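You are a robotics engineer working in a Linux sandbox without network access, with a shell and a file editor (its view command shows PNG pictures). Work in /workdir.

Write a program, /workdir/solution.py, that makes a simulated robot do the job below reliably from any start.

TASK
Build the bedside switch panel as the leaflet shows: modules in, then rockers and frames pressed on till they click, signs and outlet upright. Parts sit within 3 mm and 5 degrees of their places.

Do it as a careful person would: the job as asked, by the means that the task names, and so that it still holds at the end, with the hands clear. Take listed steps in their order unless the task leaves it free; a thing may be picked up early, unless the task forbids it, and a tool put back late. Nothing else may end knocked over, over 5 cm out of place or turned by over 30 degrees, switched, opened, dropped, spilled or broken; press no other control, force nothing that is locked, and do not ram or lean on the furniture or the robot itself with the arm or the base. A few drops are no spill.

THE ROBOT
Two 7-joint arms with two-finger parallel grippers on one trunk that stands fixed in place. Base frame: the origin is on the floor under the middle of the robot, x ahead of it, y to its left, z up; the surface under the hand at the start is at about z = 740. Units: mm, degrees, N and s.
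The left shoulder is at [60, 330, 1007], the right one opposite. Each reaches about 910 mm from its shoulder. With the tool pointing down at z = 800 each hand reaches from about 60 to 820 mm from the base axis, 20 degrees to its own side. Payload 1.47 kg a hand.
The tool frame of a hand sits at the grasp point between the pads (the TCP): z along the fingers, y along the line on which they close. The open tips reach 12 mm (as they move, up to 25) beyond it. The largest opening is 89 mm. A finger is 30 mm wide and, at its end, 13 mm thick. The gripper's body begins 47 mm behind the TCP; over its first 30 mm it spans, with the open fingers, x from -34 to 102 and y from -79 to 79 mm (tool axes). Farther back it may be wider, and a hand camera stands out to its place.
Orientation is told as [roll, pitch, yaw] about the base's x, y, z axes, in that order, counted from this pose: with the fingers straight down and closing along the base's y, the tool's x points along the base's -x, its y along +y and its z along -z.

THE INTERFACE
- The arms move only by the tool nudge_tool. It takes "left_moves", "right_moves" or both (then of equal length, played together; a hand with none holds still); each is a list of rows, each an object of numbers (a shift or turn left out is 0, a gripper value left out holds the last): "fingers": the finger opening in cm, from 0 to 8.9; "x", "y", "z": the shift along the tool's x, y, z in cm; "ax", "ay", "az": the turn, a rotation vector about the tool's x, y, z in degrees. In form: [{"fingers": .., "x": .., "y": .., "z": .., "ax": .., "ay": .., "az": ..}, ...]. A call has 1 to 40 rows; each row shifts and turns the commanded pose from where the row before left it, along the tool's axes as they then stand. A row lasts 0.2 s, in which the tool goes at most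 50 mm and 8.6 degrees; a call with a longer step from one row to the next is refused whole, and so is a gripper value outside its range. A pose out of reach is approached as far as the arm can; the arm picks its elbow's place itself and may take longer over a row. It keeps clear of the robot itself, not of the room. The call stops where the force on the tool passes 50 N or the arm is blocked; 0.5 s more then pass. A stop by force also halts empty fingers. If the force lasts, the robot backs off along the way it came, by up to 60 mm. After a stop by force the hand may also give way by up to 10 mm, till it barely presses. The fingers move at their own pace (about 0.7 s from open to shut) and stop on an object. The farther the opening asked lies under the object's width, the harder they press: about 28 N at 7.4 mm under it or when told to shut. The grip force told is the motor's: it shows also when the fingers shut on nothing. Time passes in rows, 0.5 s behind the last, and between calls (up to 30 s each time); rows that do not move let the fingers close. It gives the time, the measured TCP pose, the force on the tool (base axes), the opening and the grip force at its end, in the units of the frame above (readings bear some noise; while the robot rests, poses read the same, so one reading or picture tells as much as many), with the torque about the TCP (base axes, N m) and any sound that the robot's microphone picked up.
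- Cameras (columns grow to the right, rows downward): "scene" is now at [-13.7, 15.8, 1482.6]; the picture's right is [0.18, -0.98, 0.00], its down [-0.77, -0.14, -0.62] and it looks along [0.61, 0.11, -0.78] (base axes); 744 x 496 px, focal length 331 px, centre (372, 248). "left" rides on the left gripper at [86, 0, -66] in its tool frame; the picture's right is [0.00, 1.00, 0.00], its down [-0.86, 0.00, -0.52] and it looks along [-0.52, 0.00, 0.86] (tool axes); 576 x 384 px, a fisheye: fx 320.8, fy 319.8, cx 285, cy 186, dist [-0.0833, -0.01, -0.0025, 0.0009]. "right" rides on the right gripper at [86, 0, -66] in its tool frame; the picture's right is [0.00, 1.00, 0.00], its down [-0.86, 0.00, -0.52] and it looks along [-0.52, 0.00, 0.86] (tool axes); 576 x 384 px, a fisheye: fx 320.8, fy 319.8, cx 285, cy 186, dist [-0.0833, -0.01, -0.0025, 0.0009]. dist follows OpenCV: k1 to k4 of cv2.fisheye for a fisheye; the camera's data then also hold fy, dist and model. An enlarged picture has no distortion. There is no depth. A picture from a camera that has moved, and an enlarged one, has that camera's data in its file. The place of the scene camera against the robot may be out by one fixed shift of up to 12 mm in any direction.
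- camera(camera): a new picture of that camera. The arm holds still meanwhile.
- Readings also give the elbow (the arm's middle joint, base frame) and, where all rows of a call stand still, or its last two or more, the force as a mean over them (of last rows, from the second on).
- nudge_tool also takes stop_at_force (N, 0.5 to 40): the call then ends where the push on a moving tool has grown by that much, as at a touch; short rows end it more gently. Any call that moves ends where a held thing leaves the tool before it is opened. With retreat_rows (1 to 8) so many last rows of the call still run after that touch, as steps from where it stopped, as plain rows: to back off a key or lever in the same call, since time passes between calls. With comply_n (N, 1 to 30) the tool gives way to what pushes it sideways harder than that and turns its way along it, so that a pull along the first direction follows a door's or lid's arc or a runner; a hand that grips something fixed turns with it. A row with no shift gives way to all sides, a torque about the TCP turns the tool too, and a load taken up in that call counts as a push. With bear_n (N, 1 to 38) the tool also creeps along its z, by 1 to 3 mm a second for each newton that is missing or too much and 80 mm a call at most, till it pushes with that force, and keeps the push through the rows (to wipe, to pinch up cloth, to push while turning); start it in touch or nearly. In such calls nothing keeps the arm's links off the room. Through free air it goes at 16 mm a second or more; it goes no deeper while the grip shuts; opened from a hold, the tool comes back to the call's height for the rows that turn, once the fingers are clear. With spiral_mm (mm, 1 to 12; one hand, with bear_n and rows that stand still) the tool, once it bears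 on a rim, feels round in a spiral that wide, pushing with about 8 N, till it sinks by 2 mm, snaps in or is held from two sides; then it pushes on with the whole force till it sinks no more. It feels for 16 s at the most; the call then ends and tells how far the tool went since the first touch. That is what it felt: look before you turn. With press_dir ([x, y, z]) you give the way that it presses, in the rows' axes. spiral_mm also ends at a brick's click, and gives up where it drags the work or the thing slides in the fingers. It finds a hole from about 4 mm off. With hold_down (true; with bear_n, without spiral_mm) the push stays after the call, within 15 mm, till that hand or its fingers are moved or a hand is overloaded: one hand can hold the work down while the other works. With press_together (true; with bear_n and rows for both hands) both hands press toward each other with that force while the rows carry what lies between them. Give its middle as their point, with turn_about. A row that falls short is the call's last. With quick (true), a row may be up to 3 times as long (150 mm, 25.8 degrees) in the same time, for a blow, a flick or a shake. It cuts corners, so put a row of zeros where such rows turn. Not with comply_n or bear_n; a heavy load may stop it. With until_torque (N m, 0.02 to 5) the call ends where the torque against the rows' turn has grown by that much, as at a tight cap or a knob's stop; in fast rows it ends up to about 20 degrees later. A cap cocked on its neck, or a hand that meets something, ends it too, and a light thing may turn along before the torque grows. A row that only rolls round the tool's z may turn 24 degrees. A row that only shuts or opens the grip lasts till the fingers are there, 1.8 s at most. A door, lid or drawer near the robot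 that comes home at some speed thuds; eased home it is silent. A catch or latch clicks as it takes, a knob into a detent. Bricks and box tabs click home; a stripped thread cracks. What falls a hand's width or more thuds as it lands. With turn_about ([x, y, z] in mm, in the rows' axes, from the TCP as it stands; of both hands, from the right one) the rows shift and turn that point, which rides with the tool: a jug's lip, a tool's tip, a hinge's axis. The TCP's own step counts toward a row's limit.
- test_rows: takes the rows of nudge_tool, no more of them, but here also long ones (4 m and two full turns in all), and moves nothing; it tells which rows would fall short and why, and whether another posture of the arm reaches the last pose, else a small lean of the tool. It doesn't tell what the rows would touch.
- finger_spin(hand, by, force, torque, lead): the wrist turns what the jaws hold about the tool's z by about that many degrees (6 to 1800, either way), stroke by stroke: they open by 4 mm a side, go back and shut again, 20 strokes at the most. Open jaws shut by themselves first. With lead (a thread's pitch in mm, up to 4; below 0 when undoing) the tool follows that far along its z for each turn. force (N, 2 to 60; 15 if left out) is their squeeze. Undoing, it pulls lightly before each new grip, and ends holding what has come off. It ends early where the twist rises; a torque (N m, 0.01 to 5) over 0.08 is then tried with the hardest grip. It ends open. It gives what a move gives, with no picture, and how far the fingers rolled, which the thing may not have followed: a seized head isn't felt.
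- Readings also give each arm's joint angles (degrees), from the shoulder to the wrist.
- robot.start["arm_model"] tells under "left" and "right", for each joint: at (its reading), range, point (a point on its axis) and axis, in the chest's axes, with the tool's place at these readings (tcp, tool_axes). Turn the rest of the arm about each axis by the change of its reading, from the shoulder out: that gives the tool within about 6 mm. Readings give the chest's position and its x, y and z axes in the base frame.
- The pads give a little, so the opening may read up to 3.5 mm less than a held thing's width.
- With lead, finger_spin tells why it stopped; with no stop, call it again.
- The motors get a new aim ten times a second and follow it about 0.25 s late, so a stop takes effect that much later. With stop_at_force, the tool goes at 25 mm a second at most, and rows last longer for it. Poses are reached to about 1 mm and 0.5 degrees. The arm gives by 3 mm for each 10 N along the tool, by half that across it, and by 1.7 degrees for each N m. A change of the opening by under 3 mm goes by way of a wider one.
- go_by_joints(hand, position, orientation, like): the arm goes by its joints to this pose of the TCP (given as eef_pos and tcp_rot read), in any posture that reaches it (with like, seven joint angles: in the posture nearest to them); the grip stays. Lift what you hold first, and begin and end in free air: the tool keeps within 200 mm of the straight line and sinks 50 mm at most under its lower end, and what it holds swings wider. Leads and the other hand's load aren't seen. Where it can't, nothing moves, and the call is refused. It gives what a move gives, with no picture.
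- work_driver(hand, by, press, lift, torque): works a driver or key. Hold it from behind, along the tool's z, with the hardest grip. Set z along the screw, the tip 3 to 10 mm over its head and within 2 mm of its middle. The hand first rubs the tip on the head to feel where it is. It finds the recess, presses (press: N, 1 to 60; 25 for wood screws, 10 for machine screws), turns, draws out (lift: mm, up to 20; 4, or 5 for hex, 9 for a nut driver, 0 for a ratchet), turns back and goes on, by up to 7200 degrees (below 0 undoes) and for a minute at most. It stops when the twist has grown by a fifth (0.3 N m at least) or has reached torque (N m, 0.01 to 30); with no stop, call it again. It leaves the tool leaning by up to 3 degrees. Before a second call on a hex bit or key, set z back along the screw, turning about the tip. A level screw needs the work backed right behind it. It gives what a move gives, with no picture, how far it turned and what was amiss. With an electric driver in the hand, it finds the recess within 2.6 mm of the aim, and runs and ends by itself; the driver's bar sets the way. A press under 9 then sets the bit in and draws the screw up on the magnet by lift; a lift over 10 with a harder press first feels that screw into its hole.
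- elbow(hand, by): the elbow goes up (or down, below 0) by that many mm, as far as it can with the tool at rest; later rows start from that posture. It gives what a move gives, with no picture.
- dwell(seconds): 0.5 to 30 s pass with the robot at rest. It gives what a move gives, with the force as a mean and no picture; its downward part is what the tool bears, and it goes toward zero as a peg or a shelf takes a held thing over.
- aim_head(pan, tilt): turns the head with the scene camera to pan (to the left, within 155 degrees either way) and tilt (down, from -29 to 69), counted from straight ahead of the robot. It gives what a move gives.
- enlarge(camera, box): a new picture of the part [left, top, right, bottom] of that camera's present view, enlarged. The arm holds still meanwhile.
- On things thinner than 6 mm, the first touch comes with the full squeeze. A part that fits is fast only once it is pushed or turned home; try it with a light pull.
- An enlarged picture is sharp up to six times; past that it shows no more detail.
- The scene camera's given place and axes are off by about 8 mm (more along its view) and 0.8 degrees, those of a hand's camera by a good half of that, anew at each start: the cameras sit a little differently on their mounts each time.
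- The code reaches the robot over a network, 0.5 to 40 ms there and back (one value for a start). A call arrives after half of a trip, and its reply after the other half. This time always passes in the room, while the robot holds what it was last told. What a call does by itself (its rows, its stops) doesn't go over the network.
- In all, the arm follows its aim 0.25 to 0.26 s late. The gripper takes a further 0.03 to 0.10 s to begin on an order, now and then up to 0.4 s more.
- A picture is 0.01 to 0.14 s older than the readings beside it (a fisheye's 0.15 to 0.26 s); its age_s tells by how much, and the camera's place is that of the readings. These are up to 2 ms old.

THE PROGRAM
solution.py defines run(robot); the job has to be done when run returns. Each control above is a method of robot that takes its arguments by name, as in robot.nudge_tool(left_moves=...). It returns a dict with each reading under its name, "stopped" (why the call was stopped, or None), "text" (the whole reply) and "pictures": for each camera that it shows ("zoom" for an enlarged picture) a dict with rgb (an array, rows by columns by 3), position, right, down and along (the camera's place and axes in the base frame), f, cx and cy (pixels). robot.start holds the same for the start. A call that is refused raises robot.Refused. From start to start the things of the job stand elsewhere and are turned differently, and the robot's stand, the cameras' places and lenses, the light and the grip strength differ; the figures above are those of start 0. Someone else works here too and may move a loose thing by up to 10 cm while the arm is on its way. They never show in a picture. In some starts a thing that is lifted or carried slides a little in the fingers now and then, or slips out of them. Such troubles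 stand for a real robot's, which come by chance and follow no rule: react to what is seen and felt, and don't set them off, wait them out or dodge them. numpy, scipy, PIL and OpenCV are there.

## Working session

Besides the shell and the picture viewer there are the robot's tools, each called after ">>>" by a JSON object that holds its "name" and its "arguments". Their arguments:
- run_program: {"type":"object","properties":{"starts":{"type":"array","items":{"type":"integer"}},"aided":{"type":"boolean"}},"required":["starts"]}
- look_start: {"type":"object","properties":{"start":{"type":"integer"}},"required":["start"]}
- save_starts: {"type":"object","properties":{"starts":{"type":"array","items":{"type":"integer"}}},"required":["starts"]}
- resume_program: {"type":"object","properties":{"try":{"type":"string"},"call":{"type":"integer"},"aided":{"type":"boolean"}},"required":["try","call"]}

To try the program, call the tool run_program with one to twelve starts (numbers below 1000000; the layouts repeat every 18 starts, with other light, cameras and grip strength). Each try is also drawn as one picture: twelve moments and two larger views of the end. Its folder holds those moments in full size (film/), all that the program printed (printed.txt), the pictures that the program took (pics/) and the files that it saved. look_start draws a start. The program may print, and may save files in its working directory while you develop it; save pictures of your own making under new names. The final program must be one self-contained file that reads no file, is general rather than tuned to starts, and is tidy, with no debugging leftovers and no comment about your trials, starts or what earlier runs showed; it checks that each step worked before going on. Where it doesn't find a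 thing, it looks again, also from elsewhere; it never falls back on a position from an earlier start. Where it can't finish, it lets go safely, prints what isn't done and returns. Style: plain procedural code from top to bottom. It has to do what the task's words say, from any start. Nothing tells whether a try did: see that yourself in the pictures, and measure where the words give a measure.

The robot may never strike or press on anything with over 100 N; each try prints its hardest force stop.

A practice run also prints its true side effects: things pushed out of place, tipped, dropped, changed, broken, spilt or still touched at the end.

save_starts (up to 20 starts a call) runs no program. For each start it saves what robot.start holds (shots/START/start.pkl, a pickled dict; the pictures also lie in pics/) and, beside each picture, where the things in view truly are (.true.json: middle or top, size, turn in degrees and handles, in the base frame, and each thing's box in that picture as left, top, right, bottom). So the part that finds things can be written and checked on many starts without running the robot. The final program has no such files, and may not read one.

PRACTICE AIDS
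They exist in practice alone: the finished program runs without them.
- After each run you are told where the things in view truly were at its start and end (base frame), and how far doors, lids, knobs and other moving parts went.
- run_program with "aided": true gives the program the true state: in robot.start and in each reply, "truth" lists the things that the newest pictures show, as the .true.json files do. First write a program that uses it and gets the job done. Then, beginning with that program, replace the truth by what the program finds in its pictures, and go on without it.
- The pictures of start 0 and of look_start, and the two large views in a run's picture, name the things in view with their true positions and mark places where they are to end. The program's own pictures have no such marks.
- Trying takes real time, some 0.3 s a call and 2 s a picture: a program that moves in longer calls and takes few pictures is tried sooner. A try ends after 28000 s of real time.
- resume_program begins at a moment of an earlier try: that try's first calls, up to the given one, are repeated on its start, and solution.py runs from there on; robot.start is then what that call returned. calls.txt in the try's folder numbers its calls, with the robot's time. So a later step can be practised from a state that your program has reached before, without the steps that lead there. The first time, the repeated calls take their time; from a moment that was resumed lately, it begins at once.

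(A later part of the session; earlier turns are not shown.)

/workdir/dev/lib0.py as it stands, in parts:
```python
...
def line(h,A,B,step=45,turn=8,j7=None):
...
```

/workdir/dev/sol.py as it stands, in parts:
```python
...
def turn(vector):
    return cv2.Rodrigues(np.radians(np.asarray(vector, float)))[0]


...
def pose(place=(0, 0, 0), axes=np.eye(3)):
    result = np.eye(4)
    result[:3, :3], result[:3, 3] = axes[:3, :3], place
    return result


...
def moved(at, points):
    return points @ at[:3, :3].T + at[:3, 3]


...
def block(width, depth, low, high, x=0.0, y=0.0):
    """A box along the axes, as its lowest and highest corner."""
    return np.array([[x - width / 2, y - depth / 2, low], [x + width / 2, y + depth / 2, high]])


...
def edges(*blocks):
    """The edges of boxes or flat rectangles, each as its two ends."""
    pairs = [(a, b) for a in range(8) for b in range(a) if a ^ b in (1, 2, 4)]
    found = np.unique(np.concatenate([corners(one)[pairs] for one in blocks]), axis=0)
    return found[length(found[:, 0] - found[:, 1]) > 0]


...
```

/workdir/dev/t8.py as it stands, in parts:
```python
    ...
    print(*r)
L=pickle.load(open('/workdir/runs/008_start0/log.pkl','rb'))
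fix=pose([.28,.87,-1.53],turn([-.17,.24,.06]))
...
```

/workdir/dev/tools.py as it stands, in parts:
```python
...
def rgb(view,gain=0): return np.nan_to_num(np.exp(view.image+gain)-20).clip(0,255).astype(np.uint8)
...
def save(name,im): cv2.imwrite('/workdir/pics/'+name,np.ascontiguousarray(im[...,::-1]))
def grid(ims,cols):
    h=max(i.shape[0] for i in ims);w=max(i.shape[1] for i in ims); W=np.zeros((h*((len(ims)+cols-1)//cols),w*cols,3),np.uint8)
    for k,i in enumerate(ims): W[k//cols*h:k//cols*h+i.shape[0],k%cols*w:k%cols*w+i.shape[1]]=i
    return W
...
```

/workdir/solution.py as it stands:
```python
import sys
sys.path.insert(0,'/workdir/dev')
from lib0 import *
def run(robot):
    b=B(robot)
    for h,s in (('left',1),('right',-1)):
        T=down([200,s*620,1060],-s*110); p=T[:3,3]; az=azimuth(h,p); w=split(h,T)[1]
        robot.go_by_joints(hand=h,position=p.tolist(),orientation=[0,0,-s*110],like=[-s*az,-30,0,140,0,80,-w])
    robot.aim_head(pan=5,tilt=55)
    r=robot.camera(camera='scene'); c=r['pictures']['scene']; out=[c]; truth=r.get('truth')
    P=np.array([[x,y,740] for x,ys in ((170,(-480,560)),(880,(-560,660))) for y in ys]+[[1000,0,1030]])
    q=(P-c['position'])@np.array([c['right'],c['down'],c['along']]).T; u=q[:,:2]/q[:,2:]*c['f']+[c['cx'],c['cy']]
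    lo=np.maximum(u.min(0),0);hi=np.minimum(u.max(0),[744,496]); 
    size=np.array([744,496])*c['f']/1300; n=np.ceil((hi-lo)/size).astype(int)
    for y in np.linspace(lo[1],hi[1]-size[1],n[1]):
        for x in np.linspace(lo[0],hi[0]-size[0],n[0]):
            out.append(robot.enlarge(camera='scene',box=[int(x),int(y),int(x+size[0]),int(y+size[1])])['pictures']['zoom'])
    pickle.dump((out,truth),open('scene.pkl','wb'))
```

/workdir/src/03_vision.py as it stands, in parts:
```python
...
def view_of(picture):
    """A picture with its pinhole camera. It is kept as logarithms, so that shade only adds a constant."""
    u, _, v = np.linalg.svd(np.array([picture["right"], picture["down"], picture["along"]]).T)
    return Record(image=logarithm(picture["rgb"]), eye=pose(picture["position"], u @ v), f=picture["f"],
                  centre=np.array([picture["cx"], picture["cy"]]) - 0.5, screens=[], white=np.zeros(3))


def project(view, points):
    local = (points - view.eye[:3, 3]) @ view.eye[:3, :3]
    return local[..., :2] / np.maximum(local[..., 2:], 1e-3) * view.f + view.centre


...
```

```bash
cd /workdir; cat runs/009_start0/solution.py; cut -c1-230 runs/009_start0/printed.txt | tail -45
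```

```text
import sys
sys.path.insert(0,'/workdir/dev')
from lib0 import *
def run(robot):
    b=B(robot); h='right'
    b.home('left',down([330,560,1020],-140))
    b.home('right',down([450,-100,950],-90))
    def slot(x): return np.array([430.66,139.5-x,776.2])
    def put(name,p,yaw,tip,S,z0,zend,w,off=0,ty=-90):
        G=down([p[0],p[1],748.3+tip+23.2],yaw); G=G@pose([off,0,0])
        b.go(h,pose([0,0,60])@G,f=66); b.go(h,pose([0,0,20])@G,step=20)
        exact(b,h,G)
        b.grip(h,w-7.5)
        g=b.tcp(h)
        rel(b,h,[0,0,80],say='lift')
        P=down([S[0],S[1],S[2]+z0+tip+23.2],ty)@pose([off,0,0])
        b.go(h,pose([0,0,40])@P)
        exact(b,h,pose([0,0,5])@P)
        b.shot(h,S+[0,0,z0+10],280,'held_'+name)
        r=rel(b,h,[0,0,-5-z0+zend-3],step=1.5,stop_at_force=6,say='down')
        print('bottom at',b.tcp(h)[2,3]-23.2-tip-S[2])
        if b.tcp(h)[2,3]-23.2-tip-S[2]>zend+5:
            b.raw(h,[{}]*3,bear_n=10,spiral_mm=3)
            print('bottom at',b.tcp(h)[2,3]-23.2-tip-S[2])
        for F in (5,10,15,20):
            r=b.raw(h,[{}]*4,bear_n=F,say=f'bear{F}'); print('bottom at',b.tcp(h)[2,3]-23.2-tip-S[2])
            if 'click' in r['text']: break
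        b.grip(h,62)
        rel(b,h,[0,0,40],say='up',still=2)
        b.shot(h,S+[0,0,8],200,'put_'+name)
    put('wsm',[548.64,-15.5],-90,23,slot(-44.5-15.2),0,-22,49)
    put('nsm',[530.5,119.7],-90,23,slot(44.5+20.3),0,-22,49)
    put('om',[548.8,-93.4],-90,25,slot(133.5),0,-22,50)
    put('wr',[660.5,-102.5],-109.4,1.5,slot(-44.5-15.2),12,6,50)
    put('nr',[543.6,71.6],127.3,1.5,slot(44.5+20.3),12,6,50)
    b.go(h,lookpose([440,-170,756],-90,0,190),still=3); b.shot(h,[440,-170,756],250,'cf')
    b.go(h,lookpose([430,150,790],180,0,190,45),still=3); b.shot(h,[430,150,790],250,'done')
    b.save()
bottom at -22.40000000000009
bear15 110.7 (139) r [431.3, 6.2, 801.8] [-0.1, 0.1, -90.1] err [0. 0. 0.] F [-3.5, -3.5, 14.6] op 42.3 2.9 
bottom at -22.600000000000136
bear20 112.3 (142) r [432.0, 6.8, 802.0] [-0.2, 0.0, -89.8] err [0. 0. 0.] F [-1.2, -0.2, 0.4] op 42.3 0.0 ['stopped in row 4 (right hand): the held thing left the tool; the commanded pose is now the measured one']
bottom at -22.40000000000009
grip 113.2 (143) r [432.1, 6.7, 802.0] [-0.2, 0.0, -89.9] err [ 0.1 -0.1  0. ] F [-0.1, 0.7, 0.1] op 62.1 0.1 
up 114.3 (144) r [432.3, 5.5, 843.0] [-0.2, 0.0, -89.8] err [ 0.3 -1.3  1. ] F [0.2, -0.5, 0.1] op 62.1 0.0 
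exact 4 [0.3 0.  0.8] [ 0.1 -0.1 -0. ]
grip 124.2 (155) r [660.8, -102.5, 773.8] [0.1, 0.1, -109.4] err [ 0.4 -0.8  0.7] F [0.7, 0.5, -0.4] op 50.0 27.7 
lift 125.1 (156) r [661.5, -103.4, 849.7] [0.0, 0.1, -109.4] err [ 1.1 -1.7 -3.4] F [0.5, -0.2, -0.9] op 50.0 27.7 
exact 4 [ 0.3 -1.4 -0.6] [ 0.1  0.  -0. ]
down 135.3 (170) r [431.8, 198.4, 813.2] [0.0, 0.2, -90.0] err [0. 0. 0.] F [-0.2, -0.3, 1.1] op 50.0 28.0 ["stopped in row 8 (right hand): the force on the tool changed by as much as was asked; the commanded pose now lies on the 
bottom at 12.299999999999955
raw 152.4 (209) r [429.6, 199.1, 813.0] [0.7, 0.3, -90.7] err [0. 0. 0.] F [2.6, -2.2, 9.4] op 50.0 28.3 ['the right tool went since the first touch: [-2.5, -0.4, -0.2]']
bottom at 12.099999999999909
bear5 153.7 (212) r [427.8, 199.3, 813.1] [0.2, 0.4, -90.4] err [0. 0. 0.] F [1.2, -0.5, 5.6] op 50.0 27.1 
bottom at 12.199999999999932
bear10 155.0 (215) r [427.7, 199.7, 812.9] [0.2, 0.5, -90.4] err [0. 0. 0.] F [0.6, -2.3, 8.7] op 50.0 27.9 
bottom at 11.999999999999886
bear15 156.4 (218) r [427.7, 201.1, 812.9] [0.6, 0.7, -90.1] err [0. 0. 0.] F [-0.6, -2.3, 13.4] op 50.0 28.1 
bottom at 11.999999999999886
bear20 157.7 (221) r [428.2, 202.0, 812.6] [0.8, 0.9, -90.0] err [0. 0. 0.] F [-3.0, -3.7, 19.2] op 50.0 27.1 
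bottom at 11.699999999999932
grip 159.0 (224) r [428.0, 201.7, 811.9] [0.8, 0.9, -90.0] err [-0.2 -0.3 -0.7] F [-0.6, -0.5, 0.9] op 61.6 0.1 
up 160.1 (225) r [426.2, 198.6, 835.9] [-0.1, 0.2, -90.0] err [ -2.   -3.4 -16.7] F [-0.4, 0.2, -0.5] op 61.6 0.1 
None 168.8 (236) r [543.1, 69.5, 769.8] [0.7, 0.1, 127.2] err [0. 0. 0.] F [0.5, -1.3, 2.9] op 65.1 0.0 ['stopped in row 2 (right hand): the held thing left the tool; the commanded pose is now the measured one']
exact 4 [ 0.3  0.3 -1. ] [-0.1  0.  -0. ]
grip 173.0 (240) r [544.1, 71.9, 773.0] [0.1, 0.0, 127.3] err [ 1.2  1.1 -0.3] F [0.7, -0.3, 0.2] op 50.3 27.3 
lift 173.9 (241) r [540.3, 72.0, 850.8] [0.3, 0.1, 127.3] err [-2.6  1.2 -2.5] F [0.0, -0.4, -0.8] op 50.3 27.8 
None 181.0 (250) r [434.5, 77.1, 830.5] [-0.5, 0.6, -89.7] err [0. 0. 0.] F [-0.5, -1.2, 4.4] op 50.1 27.2 ['stops so far: 1, the hardest at 51 N', 'stopped in row 2 (right hand): the force on the tool passed its limit at 51 N (th
exact 4 [ 3.6  2.3 12.3] [0.6 0.4 0. ]
down 184.9 (259) r [434.6, 77.2, 830.5] [-0.6, 0.5, -89.9] err [0. 0. 0.] F [-0.8, -0.4, 3.5] op 50.1 27.1 ['stops so far: 1, the hardest at 51 N', "stopped in row 3 (right hand): the force on the tool changed by as much as was as
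bottom at 29.59999999999991
raw 201.8 (288) r [434.4, 80.9, 830.2] [-0.7, 0.6, -90.2] err [0. 0. 0.] F [-2.1, -1.3, 7.9] op 50.1 27.1 ['the right tool went since the first touch: [-0.3, 3.4, -0.1]', 'stops so far: 1, the hardest at 51 N']
bottom at 29.299999999999955
bear5 203.1 (291) r [434.4, 80.7, 830.2] [-0.5, 0.7, -90.3] err [0. 0. 0.] F [-0.7, -0.9, 5.3] op 50.1 26.9 ['stops so far: 1, the hardest at 51 N']
bottom at 29.299999999999955
bear10 204.4 (293) r [434.5, 80.9, 830.1] [-0.7, 0.7, -90.2] err [0. 0. 0.] F [-2.9, -0.3, 10.2] op 50.1 26.7 ['stops so far: 1, the hardest at 51 N']
bottom at 29.199999999999932
bear15 205.7 (295) r [434.6, 80.9, 830.0] [-0.8, 0.7, -90.2] err [0. 0. 0.] F [-1.7, -1.9, 15.5] op 50.1 27.8 ['stops so far: 1, the hardest at 51 N']
bottom at 29.09999999999991
bear20 207.0 (297) r [434.7, 81.0, 829.9] [-0.9, 0.6, -90.2] err [0. 0. 0.] F [-3.2, -4.0, 20.2] op 50.1 27.2 ['stops so far: 1, the hardest at 51 N']
bottom at 28.999999999999886
grip 209.2 (300) r [434.5, 81.0, 829.7] [-0.9, 0.6, -90.1] err [-0.2  0.  -0.2] F [-0.2, -0.5, -0.1] op 62.6 0.2 ['stops so far: 1, the hardest at 51 N']
up 210.3 (301) r [435.7, 80.3, 859.1] [-0.5, 0.6, -90.1] err [  1.   -0.7 -10.8] F [0.0, 0.1, -0.2] op 62.6 0.1 ['stops so far: 1, the hardest at 51 N']
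```

View /workdir/pics/mos0.png

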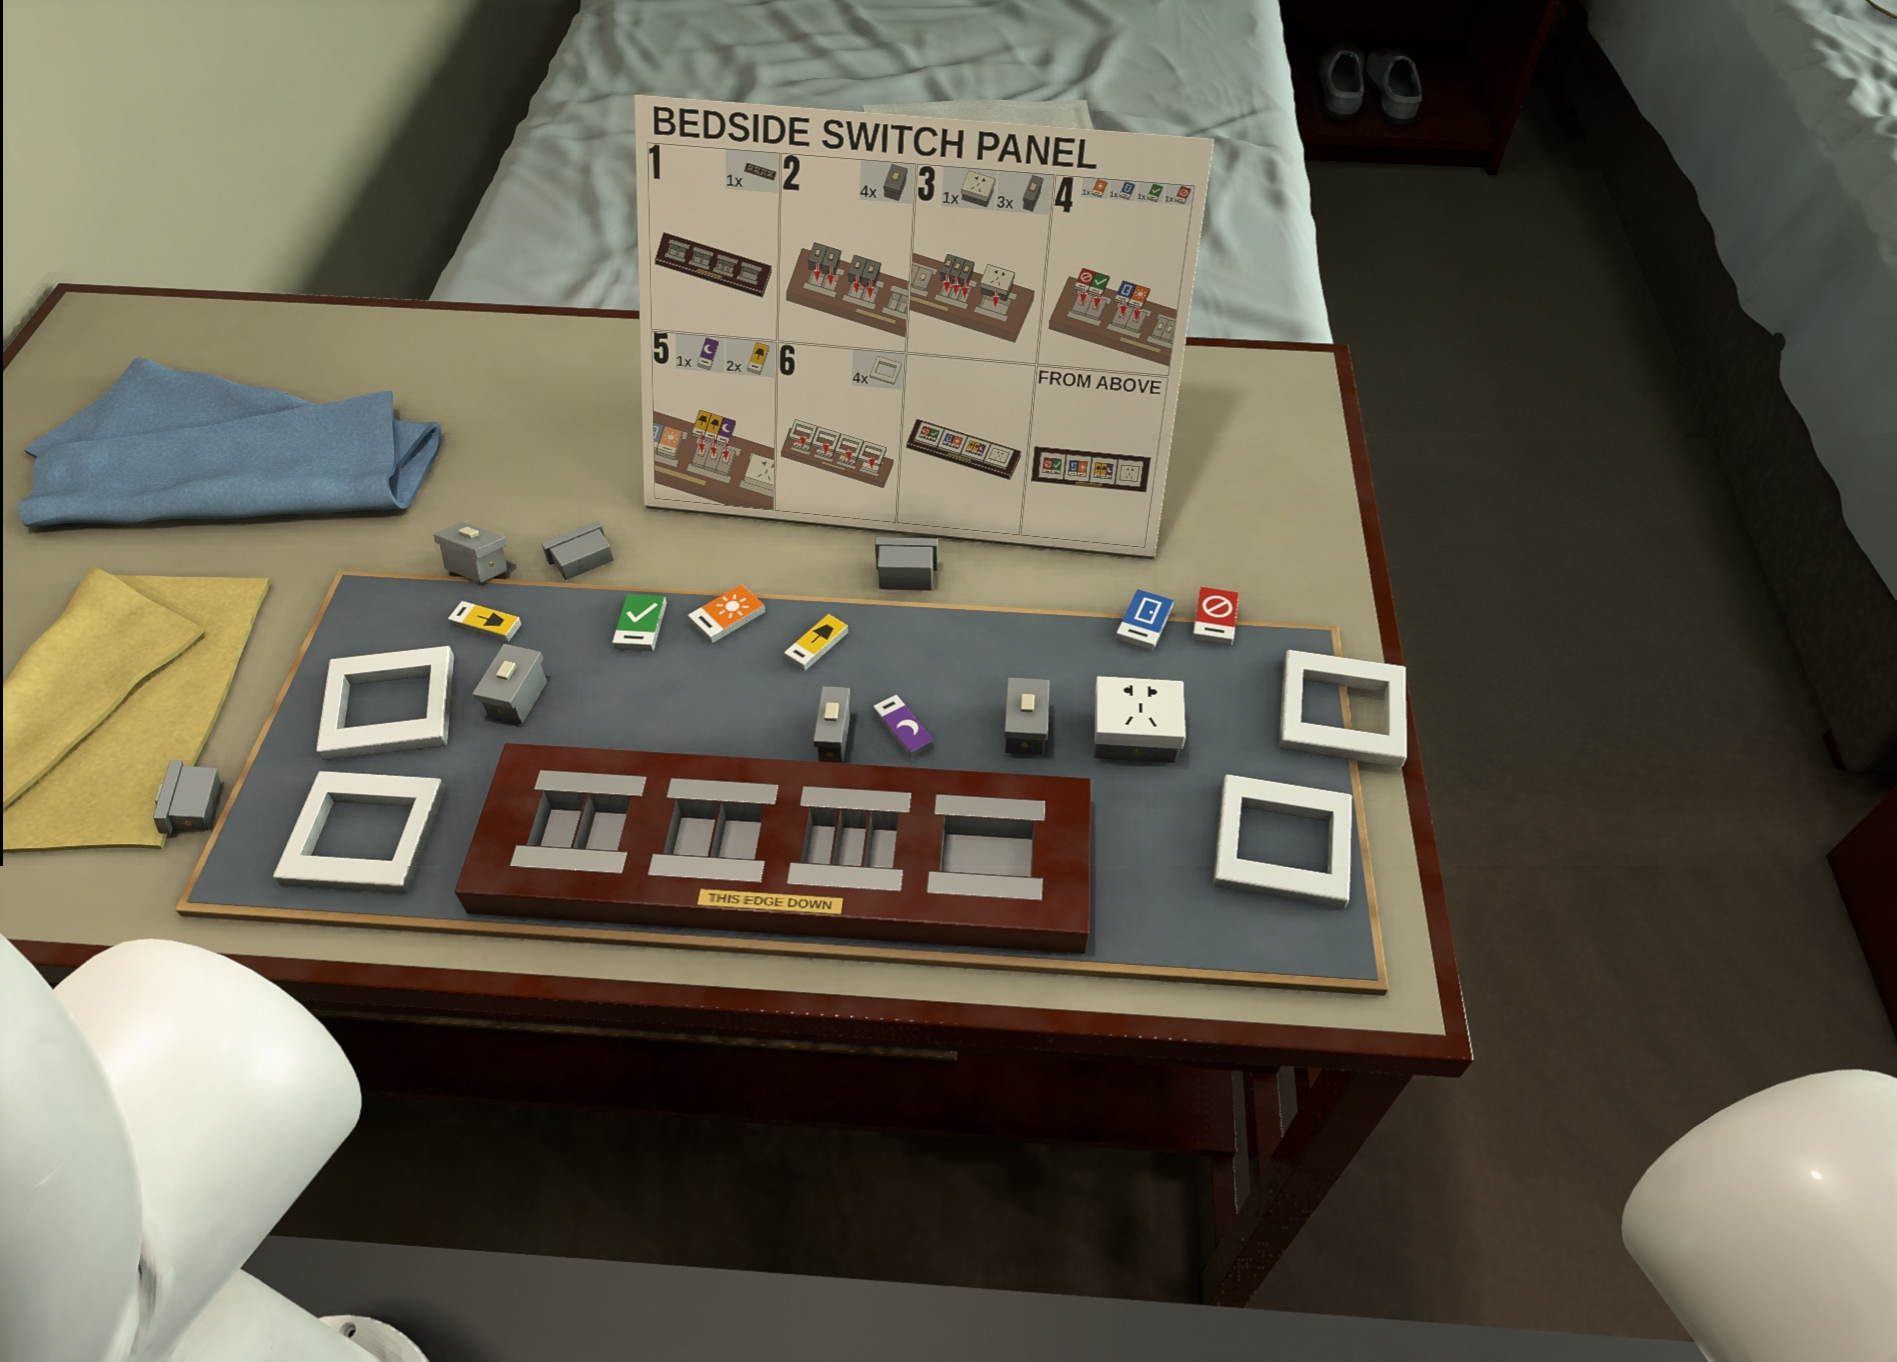

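```bash
cd /workdir/dev; cat > t9.py <<'E'
from tools import *
L=pickle.load(open('/workdir/runs/009_start0/log.pkl','rb'))
print([(z['tag'],z['opening'],round(z['f'])) for z in L])
save('a.png',grid([z['rgb'] for z in L if z['tag'] in('held_wsm','put_wsm','held_nsm','held_wr','put_wr','cf')],3))
E
python t9.py; ls /workdir/runs/00[34678]_start0/film /workdir/runs/010_start0/*| head -40
```

```text
[('held_wsm', 49.1, 501), ('put_wsm', 61.9, 804), ('held_nsm', 49.1, 501), ('put_nsm', 62.1, 833), ('held_om', 42.8, 508), ('put_om', 62.1, 830), ('held_wr', 50.0, 481), ('put_wr', 61.6, 820), ('held_nr', 50.1, 480), ('put_nr', 62.6, 834), ('cf', 62.6, 602), ('done', 62.6, 554)]
/workdir/runs/010_start0/calls.txt
/workdir/runs/010_start0/film.png
/workdir/runs/010_start0/printed.txt
/workdir/runs/010_start0/solution.py

/workdir/runs/003_start0/film:
00_0s.png
01_0s.png
02_0s.png
03_0s.png
04_0s.png
05_0s.png
06_0s.png
07_0s.png
08_0s.png
09_0s.png
10_0s.png
11_0s.png

/workdir/runs/004_start0/film:
00_0s.png
01_3s.png
02_3s.png
03_9s.png
04_9s.png
05_14s.png
06_14s.png
07_20s.png
08_20s.png
09_28s.png
10_28s.png
11_28s.png

/workdir/runs/006_start0/film:
00_0s.png
01_12s.png
02_17s.png
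03_29s.png
04_40s.png
05_53s.png
```

View /workdir/pics/a.png

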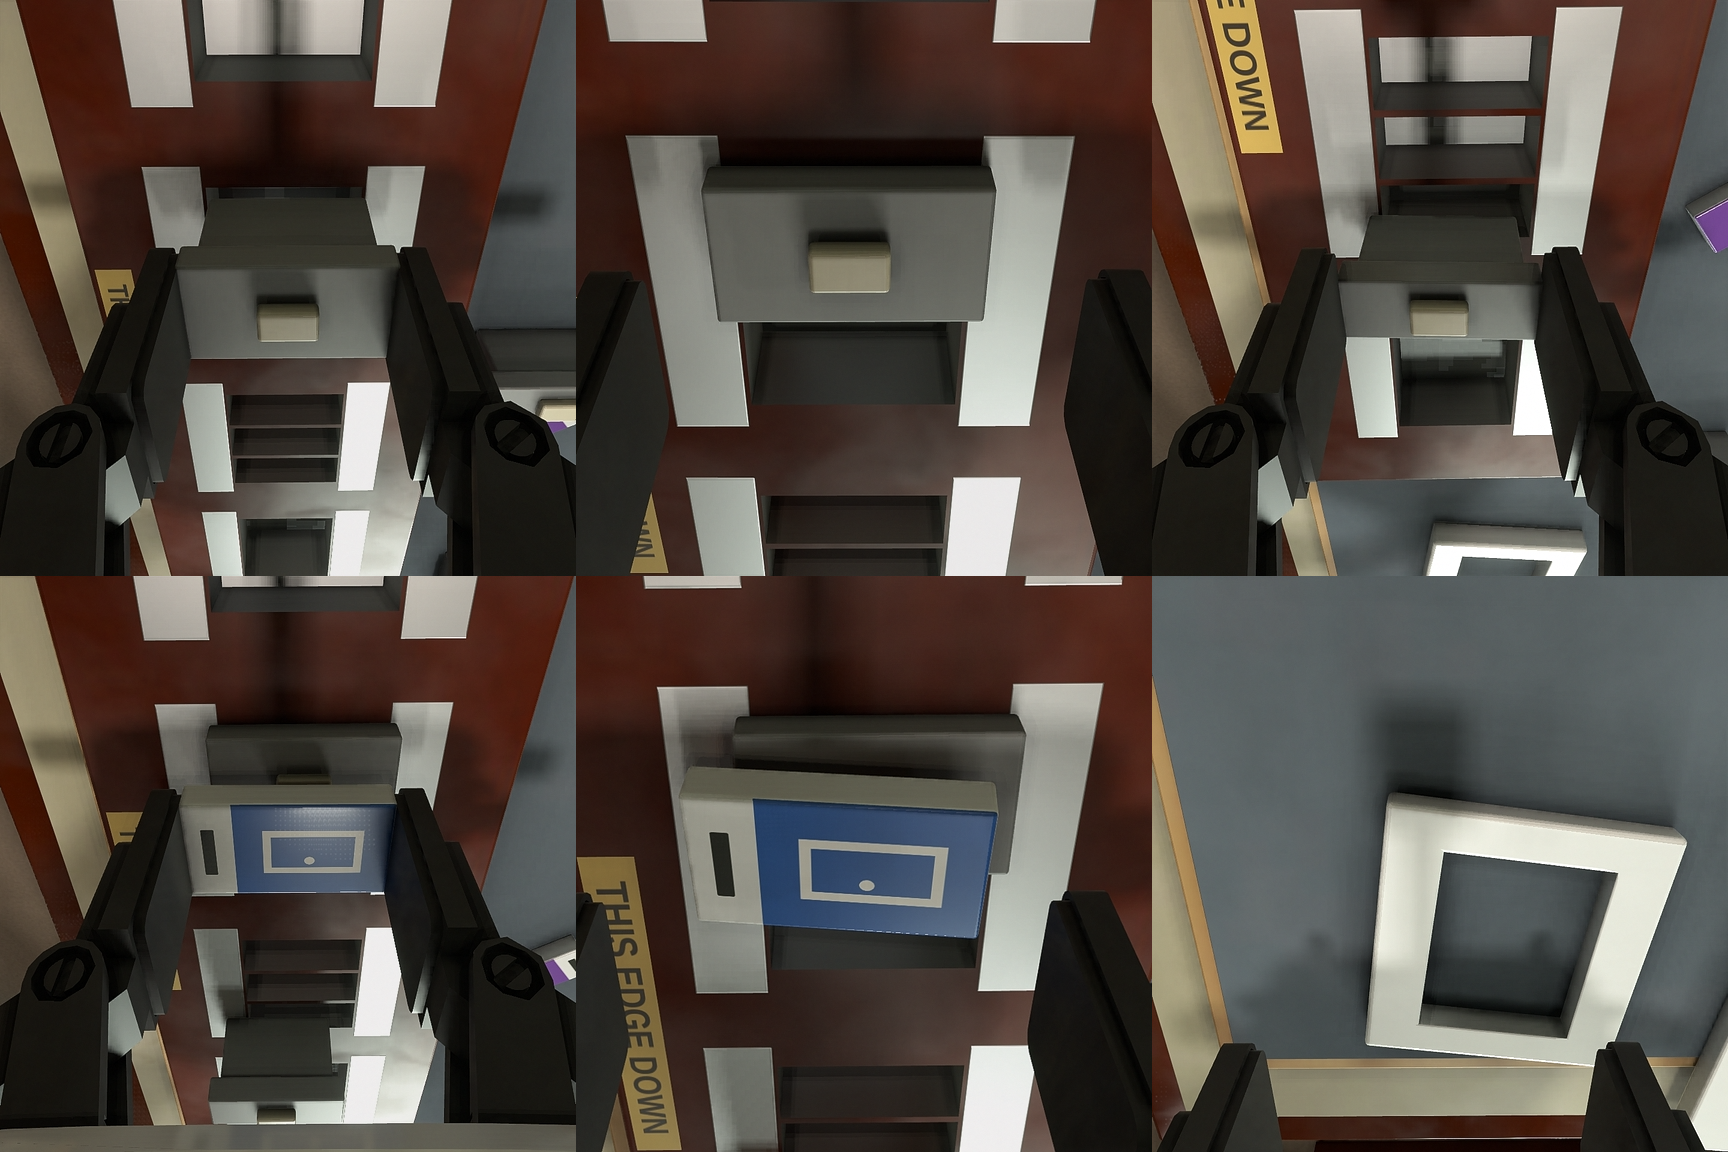

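View /workdir/start0/pics/000_right.png

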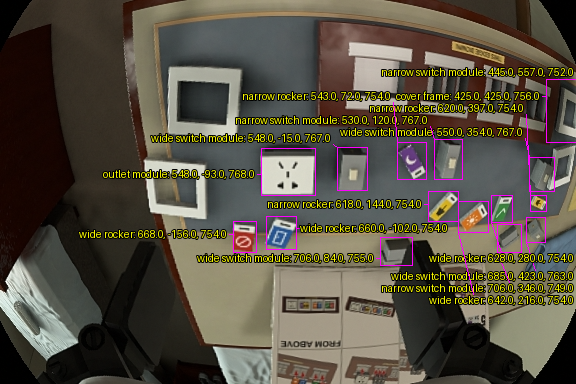

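```bash
cd /workdir/dev; cat > t9.py <<'E'
from tools import *
L=pickle.load(open('/workdir/runs/009_start0/log.pkl','rb'))
L8=pickle.load(open('/workdir/runs/008_start0/log.pkl','rb'))
print([(z['tag'],z['opening'],round(z['f'])) for z in L8])
FIX=pose([.28,.87,-1.53],turn([-.17,.24,.06]))
def tip(o): return np.interp(o,[0,20,35,50,62,75,89],[24.5,25.5,24.8,23,20.7,17.3,12.3])
def fingers(o):
    t=tip(o); out=[]
    for s in (-1,1):
        for w,a,b,lo,hi in ((30,0,8,-40,0),(30,0,14,-42,-10),(36,6,26,-56,-34),(40,6,30,-90,-50)):
            out.append(block(w,b-a,t+lo,t+hi,0,s*(o/2+(a+b)/2)))
    return out
ims=[]
for z in [z for z in L if z['tag'] in('held_wsm','done')]:
    v=view_of(z); v.eye=v.eye@FIX; im=cv2.resize(rgb(v,.7),None,fx=1.5,fy=1.5)
    for k,b in enumerate(fingers(z['opening'])):
        for e in edges(b):
            u=(project(v,moved(z['tcp'],e))+.5)*1.5-.5
            cv2.line(im,*[tuple(np.round(p*16).astype(int).tolist()) for p in u],[(255,0,0),(0,255,0),(0,255,255),(255,0,255)][k%4],1,cv2.LINE_AA,4)
    ims.append(im)
save('a.png',grid(ims,2))
E
python t9.py
```

```text
Traceback (most recent call last):
  File "/workdir/dev/t9.py", line 4, in <module>
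    print([(z['tag'],z['opening'],round(z['f'])) for z in L8])
                     ~^^^^^^^^^^^
KeyError: 'opening'
```

View /workdir/pics/a.png

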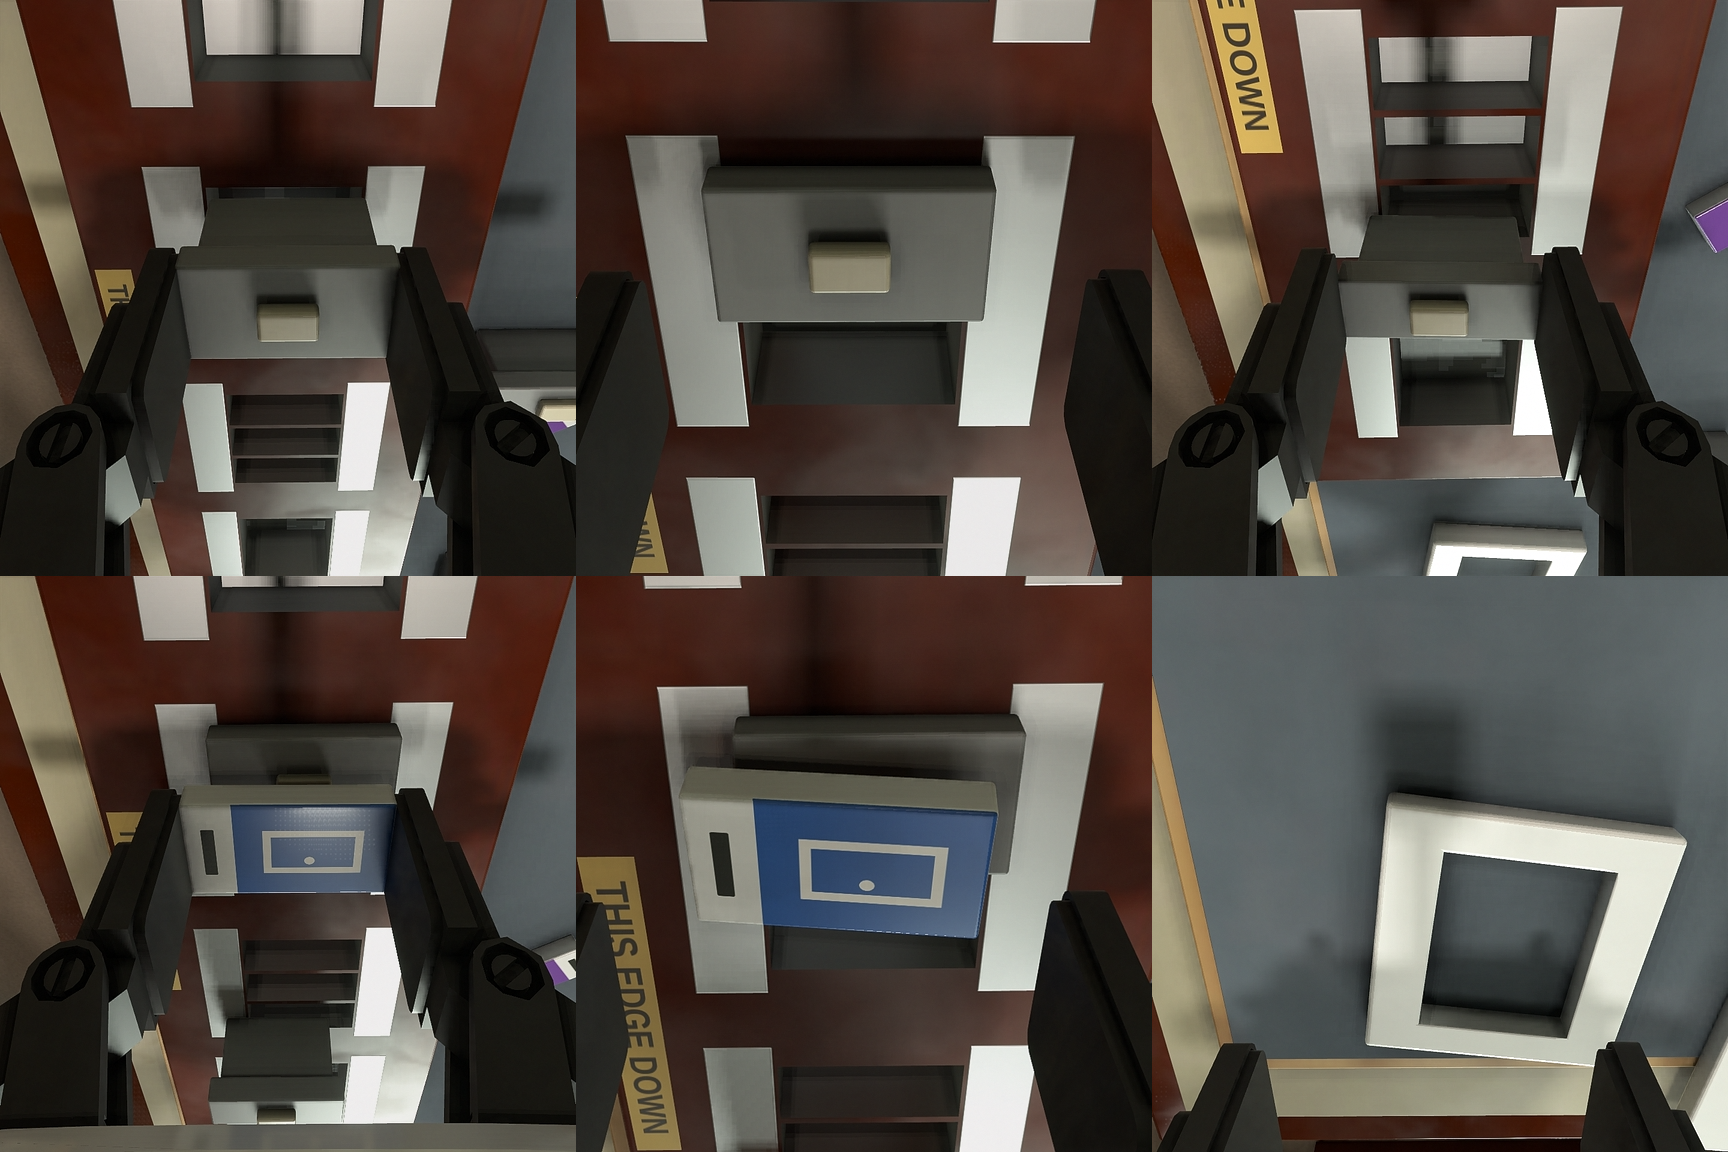

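```bash
cd /workdir/dev; sed -i '/L8/d' t9.py; python t9.py
```

```text
(no output)
```

View /workdir/pics/a.png

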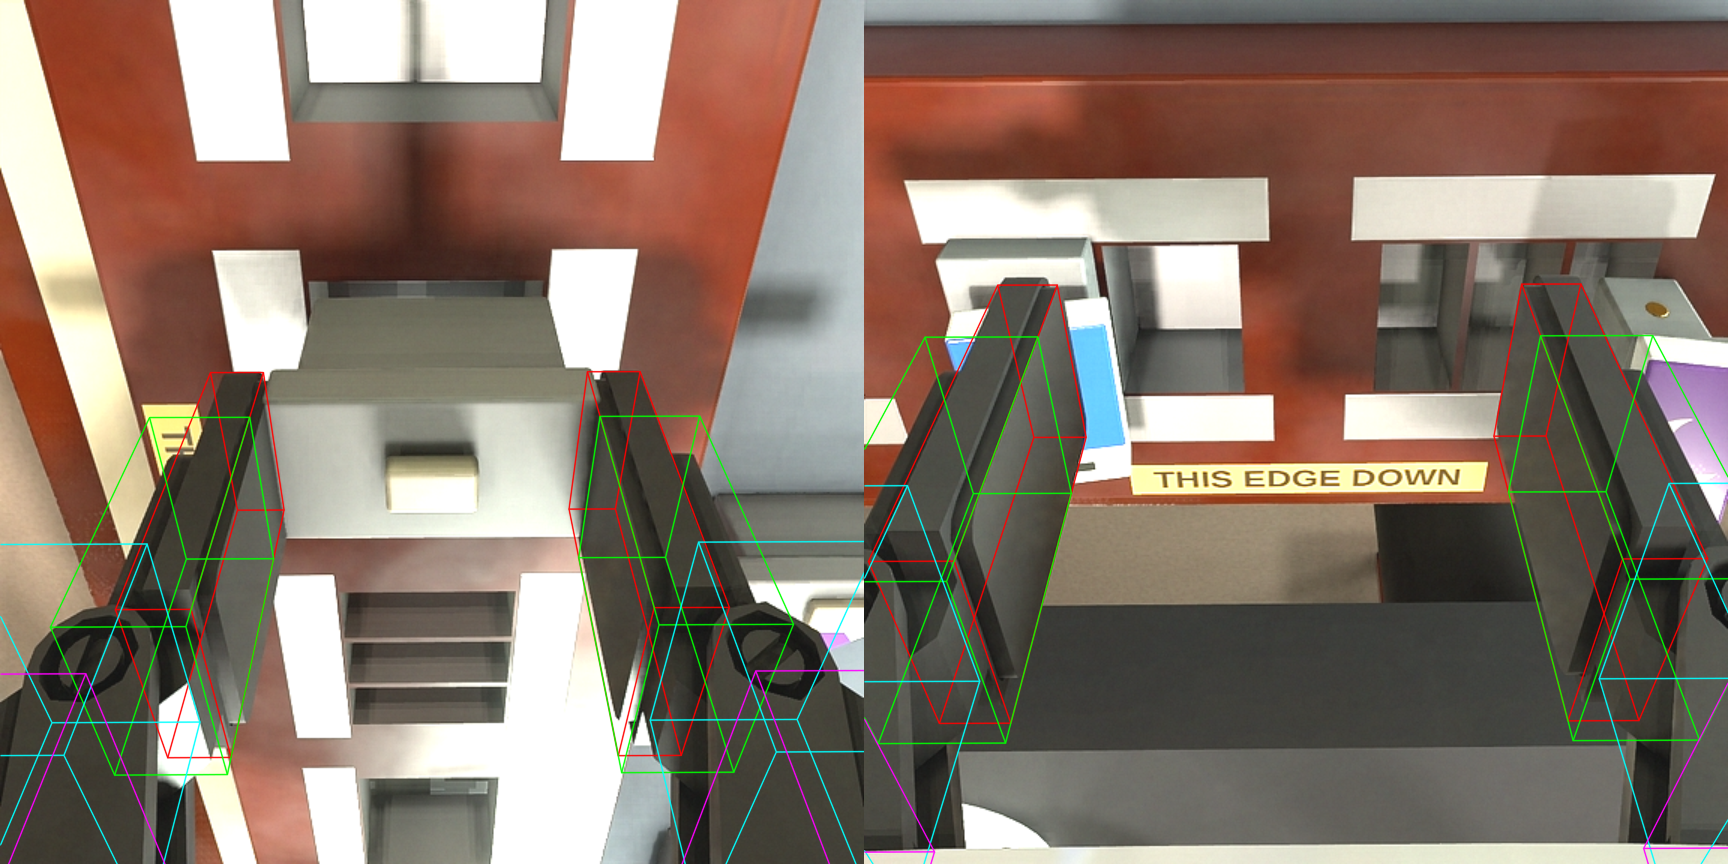

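```bash
cd /workdir; grep -h "stopped in" runs/009_start0/printed.txt | sed 's/.*stopped in/stopped in/' | sed 's/row [0-9]*/row N/' | sort | uniq -c; cat runs/010_start0/solution.py; cut -c1-330 runs/010_start0/printed.txt | head -30; python - <<'E'
import pickle
s=pickle.load(open('/workdir/shots/0/start.pkl','rb'))
print(s.keys()); print({k:v for k,v in s['pictures']['right'].items() if k!='rgb'})
E
```

```text
      1 stopped in row N (right hand): it sank and bears again, or is held from two sides; the commanded pose is now the measured one']
      4 stopped in row N (right hand): the force on the tool changed by as much as was asked; the commanded pose now lies on the row's line, as far along as the tool got"]
      1 stopped in row N (right hand): the force on the tool passed its limit at 51 N (the readings are from after the stop); the commanded pose is now the measured one']
      2 stopped in row N (right hand): the held thing left the tool; the commanded pose is now the measured one']
import sys
sys.path.insert(0,'/workdir/dev')
from lib0 import *
def run(robot):
    b=B(robot); h='right'; rng=np.random.default_rng(0)
    b.home('right',down([450,-100,900],-90))
    def err(T): return np.round(np.r_[b.tcp(h)[:3,3]-T[:3,3],rotvec(b.tcp(h)[:3,:3]@T[:3,:3].T)],1).tolist()
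    def tgt(): return down([430+rng.uniform(-50,50),rng.uniform(-50,100),870+rng.uniform(-10,10)],-90+rng.uniform(-20,20))
    for i in range(4):
        T=tgt(); b.go(h,T); e0=err(T); b.upd(robot.dwell(seconds=.5)); e1=err(T); b.upd(robot.nudge_tool(right_moves=[{}]*5)); print('fast',e0,e1,err(T))
    for i in range(5):
        T=tgt(); P=line(h,b.aim[h],pose([0,0,12])@T)+[pose([0,0,z])@T for z in (12,8,5,3,1.5,.7,.3,0)]
        b.upd(robot.nudge_tool(right_moves=rows_of(P))); b.aim[h]=T; e0=err(T); b.upd(robot.dwell(seconds=.5)); print('ease',e0,err(T))
    for i in range(5):
        T=tgt(); P=line(h,b.aim[h],pose([0,0,12])@T)+[pose([0,0,z])@T for z in (12,12,12,12,0)]
        b.upd(robot.nudge_tool(right_moves=rows_of(P))); b.aim[h]=T; e0=err(T); b.upd(robot.dwell(seconds=.5)); print('step',e0,err(T))
    def gbj(T):
        b.upd(robot.go_by_joints(hand=h,position=T[:3,3].tolist(),orientation=Rotation.from_matrix(T[:3,:3]@DOWN).as_euler('xyz',degrees=True).tolist(),like=b.last[h+'_joint angles'])); b.aim[h]=T
    for i in range(5):
        T=tgt(); gbj(T); e0=err(T); t=b.last['time_s']; T=pose([0,0,-6])@T; gbj(T); print('gbj',e0,err(T),b.last['time_s']-t)
    for i in range(24):
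        T=pose([0,0,-1])@T; b.go(h,T); print(err(T),b.last[h+'_joint angles'])
    print(time.time()-b.t0,b.last['time_s'])
home 2.5 (2) r [450.1, -99.9, 899.6] [0.0, 0.1, -90.2] err [ 0.1  0.1 -0.4] F [-1.0, -0.6, -0.8] op 88.6 0.1 
fast [-2.0, -0.2, -0.2, -0.2, 0.2, -0.1] [-1.9, -0.3, 0.1, -0.1, 0.1, 0.0] [-1.9, -0.3, 0.1, -0.1, 0.1, 0.0]
fast [0.2, -1.8, 0.2, -0.3, 0.0, 0.3] [0.4, -2.0, 0.4, -0.2, -0.0, 0.1] [0.4, -2.0, 0.4, -0.2, -0.0, 0.1]
fast [1.1, -0.1, 0.1, 0.0, 0.1, -0.0] [1.1, -0.2, -0.1, -0.1, 0.1, 0.1] [1.1, -0.2, -0.1, -0.1, 0.1, 0.1]
fast [-0.1, 3.1, 2.9, 0.1, -0.2, 0.1] [-0.1, 3.8, 2.6, 0.1, -0.2, 0.1] [-0.1, 3.8, 2.7, 0.1, -0.2, 0.1]
ease [1.1, 0.7, -1.6, 0.0, 0.1, -0.0] [1.1, 0.7, -1.5, 0.0, 0.1, -0.0]
ease [-0.5, -0.8, 0.5, -0.0, 0.2, 0.1] [-0.5, -0.8, 0.6, -0.0, 0.2, 0.1]
ease [-0.1, -0.7, -0.3, 0.0, -0.1, 0.1] [-0.0, -0.6, -0.2, 0.0, -0.1, 0.1]
ease [-0.8, 0.7, -0.6, 0.0, 0.0, 0.0] [-0.7, 0.7, -0.4, 0.0, 0.0, 0.0]
ease [-1.1, 1.0, 0.6, 0.1, -0.0, -0.0] [-1.1, 0.9, 0.6, 0.1, -0.0, -0.0]
step [0.1, -0.2, 1.7, 0.1, -0.0, -0.0] [0.1, -0.2, 1.7, 0.1, -0.0, -0.0]
step [-2.5, 1.4, -0.4, 0.1, -0.1, -0.1] [-2.6, 1.5, -0.2, 0.1, -0.1, -0.1]
step [0.3, 2.8, -0.4, -0.1, -0.1, -0.1] [0.0, 2.6, -1.1, -0.1, -0.0, -0.1]
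step [-0.0, 1.7, -1.3, -0.1, 0.0, 0.0] [0.2, 1.5, -1.3, 0.0, 0.0, 0.0]
step [-2.3, -0.5, -2.3, -0.1, -0.1, -0.0] [-2.7, -0.3, -2.3, -0.0, -0.1, -0.0]
gbj [-0.2, 0.6, -0.4, 0.0, 0.0, 0.0] [-0.1, 0.4, 0.4, 0.1, 0.1, 0.0] 0.7999999999999972
gbj [-0.8, -0.9, 0.5, 0.0, -0.2, 0.1] [0.5, -0.1, 0.3, -0.1, -0.1, -0.0] 0.6999999999999957
gbj [-0.7, 0.1, -0.9, -0.0, 0.1, -0.1] [0.2, 0.0, 0.2, 0.1, 0.0, -0.2] 0.6999999999999957
gbj [-0.0, 1.2, 0.0, -0.1, -0.0, 0.1] [0.4, -0.0, -0.3, -0.1, -0.0, 0.1] 1.6000000000000014
gbj [-0.2, 0.0, -0.1, 0.1, 0.3, -0.0] [0.2, 0.3, 0.1, 0.1, 0.3, -0.0] 0.7999999999999972
[0.2, 0.1, 1.2, 0.1, 0.3, -0.0] [51.5, 23.0, -2.5, 104.2, 1.6, 52.9, -38.8]
[-0.0, 0.4, 0.1, 0.1, 0.3, -0.0] [51.4, 23.3, -2.5, 104.2, 1.6, 52.7, -38.8]
[1.6, -0.5, 0.1, 0.1, 0.3, -0.0] [51.3, 23.3, -2.5, 104.2, 1.6, 52.5, -39.0]
[1.5, -0.5, 1.1, 0.1, 0.3, -0.0] [51.3, 23.3, -2.5, 104.2, 1.6, 52.5, -39.0]
[0.3, -0.7, 1.1, 0.1, 0.2, -0.0] [51.4, 23.3, -2.5, 104.5, 1.6, 52.3, -38.9]
[0.4, -0.5, 1.2, 0.1, 0.3, -0.0] [51.3, 23.4, -2.5, 104.5, 1.6, 52.2, -38.9]
[0.3, -0.5, 0.9, 0.1, 0.3, -0.0] [51.3, 23.5, -2.5, 104.6, 1.6, 52.0, -38.9]
[0.2, -0.7, 0.9, 0.1, 0.3, -0.0] [51.3, 23.5, -2.5, 104.7, 1.6, 51.9, -38.9]
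[0.3, -0.6, 0.6, 0.1, 0.3, -0.0] [51.3, 23.6, -2.4, 104.8, 1.6, 51.7, -38.9]
[0.1, -0.6, 0.7, 0.1, 0.3, -0.0] [51.3, 23.7, -2.4, 104.8, 1.6, 51.5, -38.9]
dict_keys(['stopped', 'text', 'time_s', 'left_eef_pos', 'left_tcp_rot', 'left_contact_force', 'left_torque', 'left_opening', 'left_finger_force', 'left_joint angles', 'left_elbow', 'right_eef_pos', 'right_tcp_rot', 'right_contact_force', 'right_torque', 'right_opening', 'right_finger_force', 'right_joint angles', 'right_elbow', 'chest position', 'chest axes', 'head pan, tilt', 'pictures', 'arm_model'])
{'position': array([ 366.2,  -98.9, 1104.2]), 'right': array([ 1.2e-03,  1.0e+00, -7.0e-04]), 'down': array([ 8.552e-01, -6.000e-04,  5.184e-01]), 'along': array([ 0.5184, -0.0012, -0.8552]), 'f': 320.8, 'cx': 285.0, 'cy': 186.0, 'fy': 319.8, 'dist': array([-0.0833, -0.01  , -0.0025,  0.0009]), 'model': 'fisheye', 'age_s': 0.258}
```

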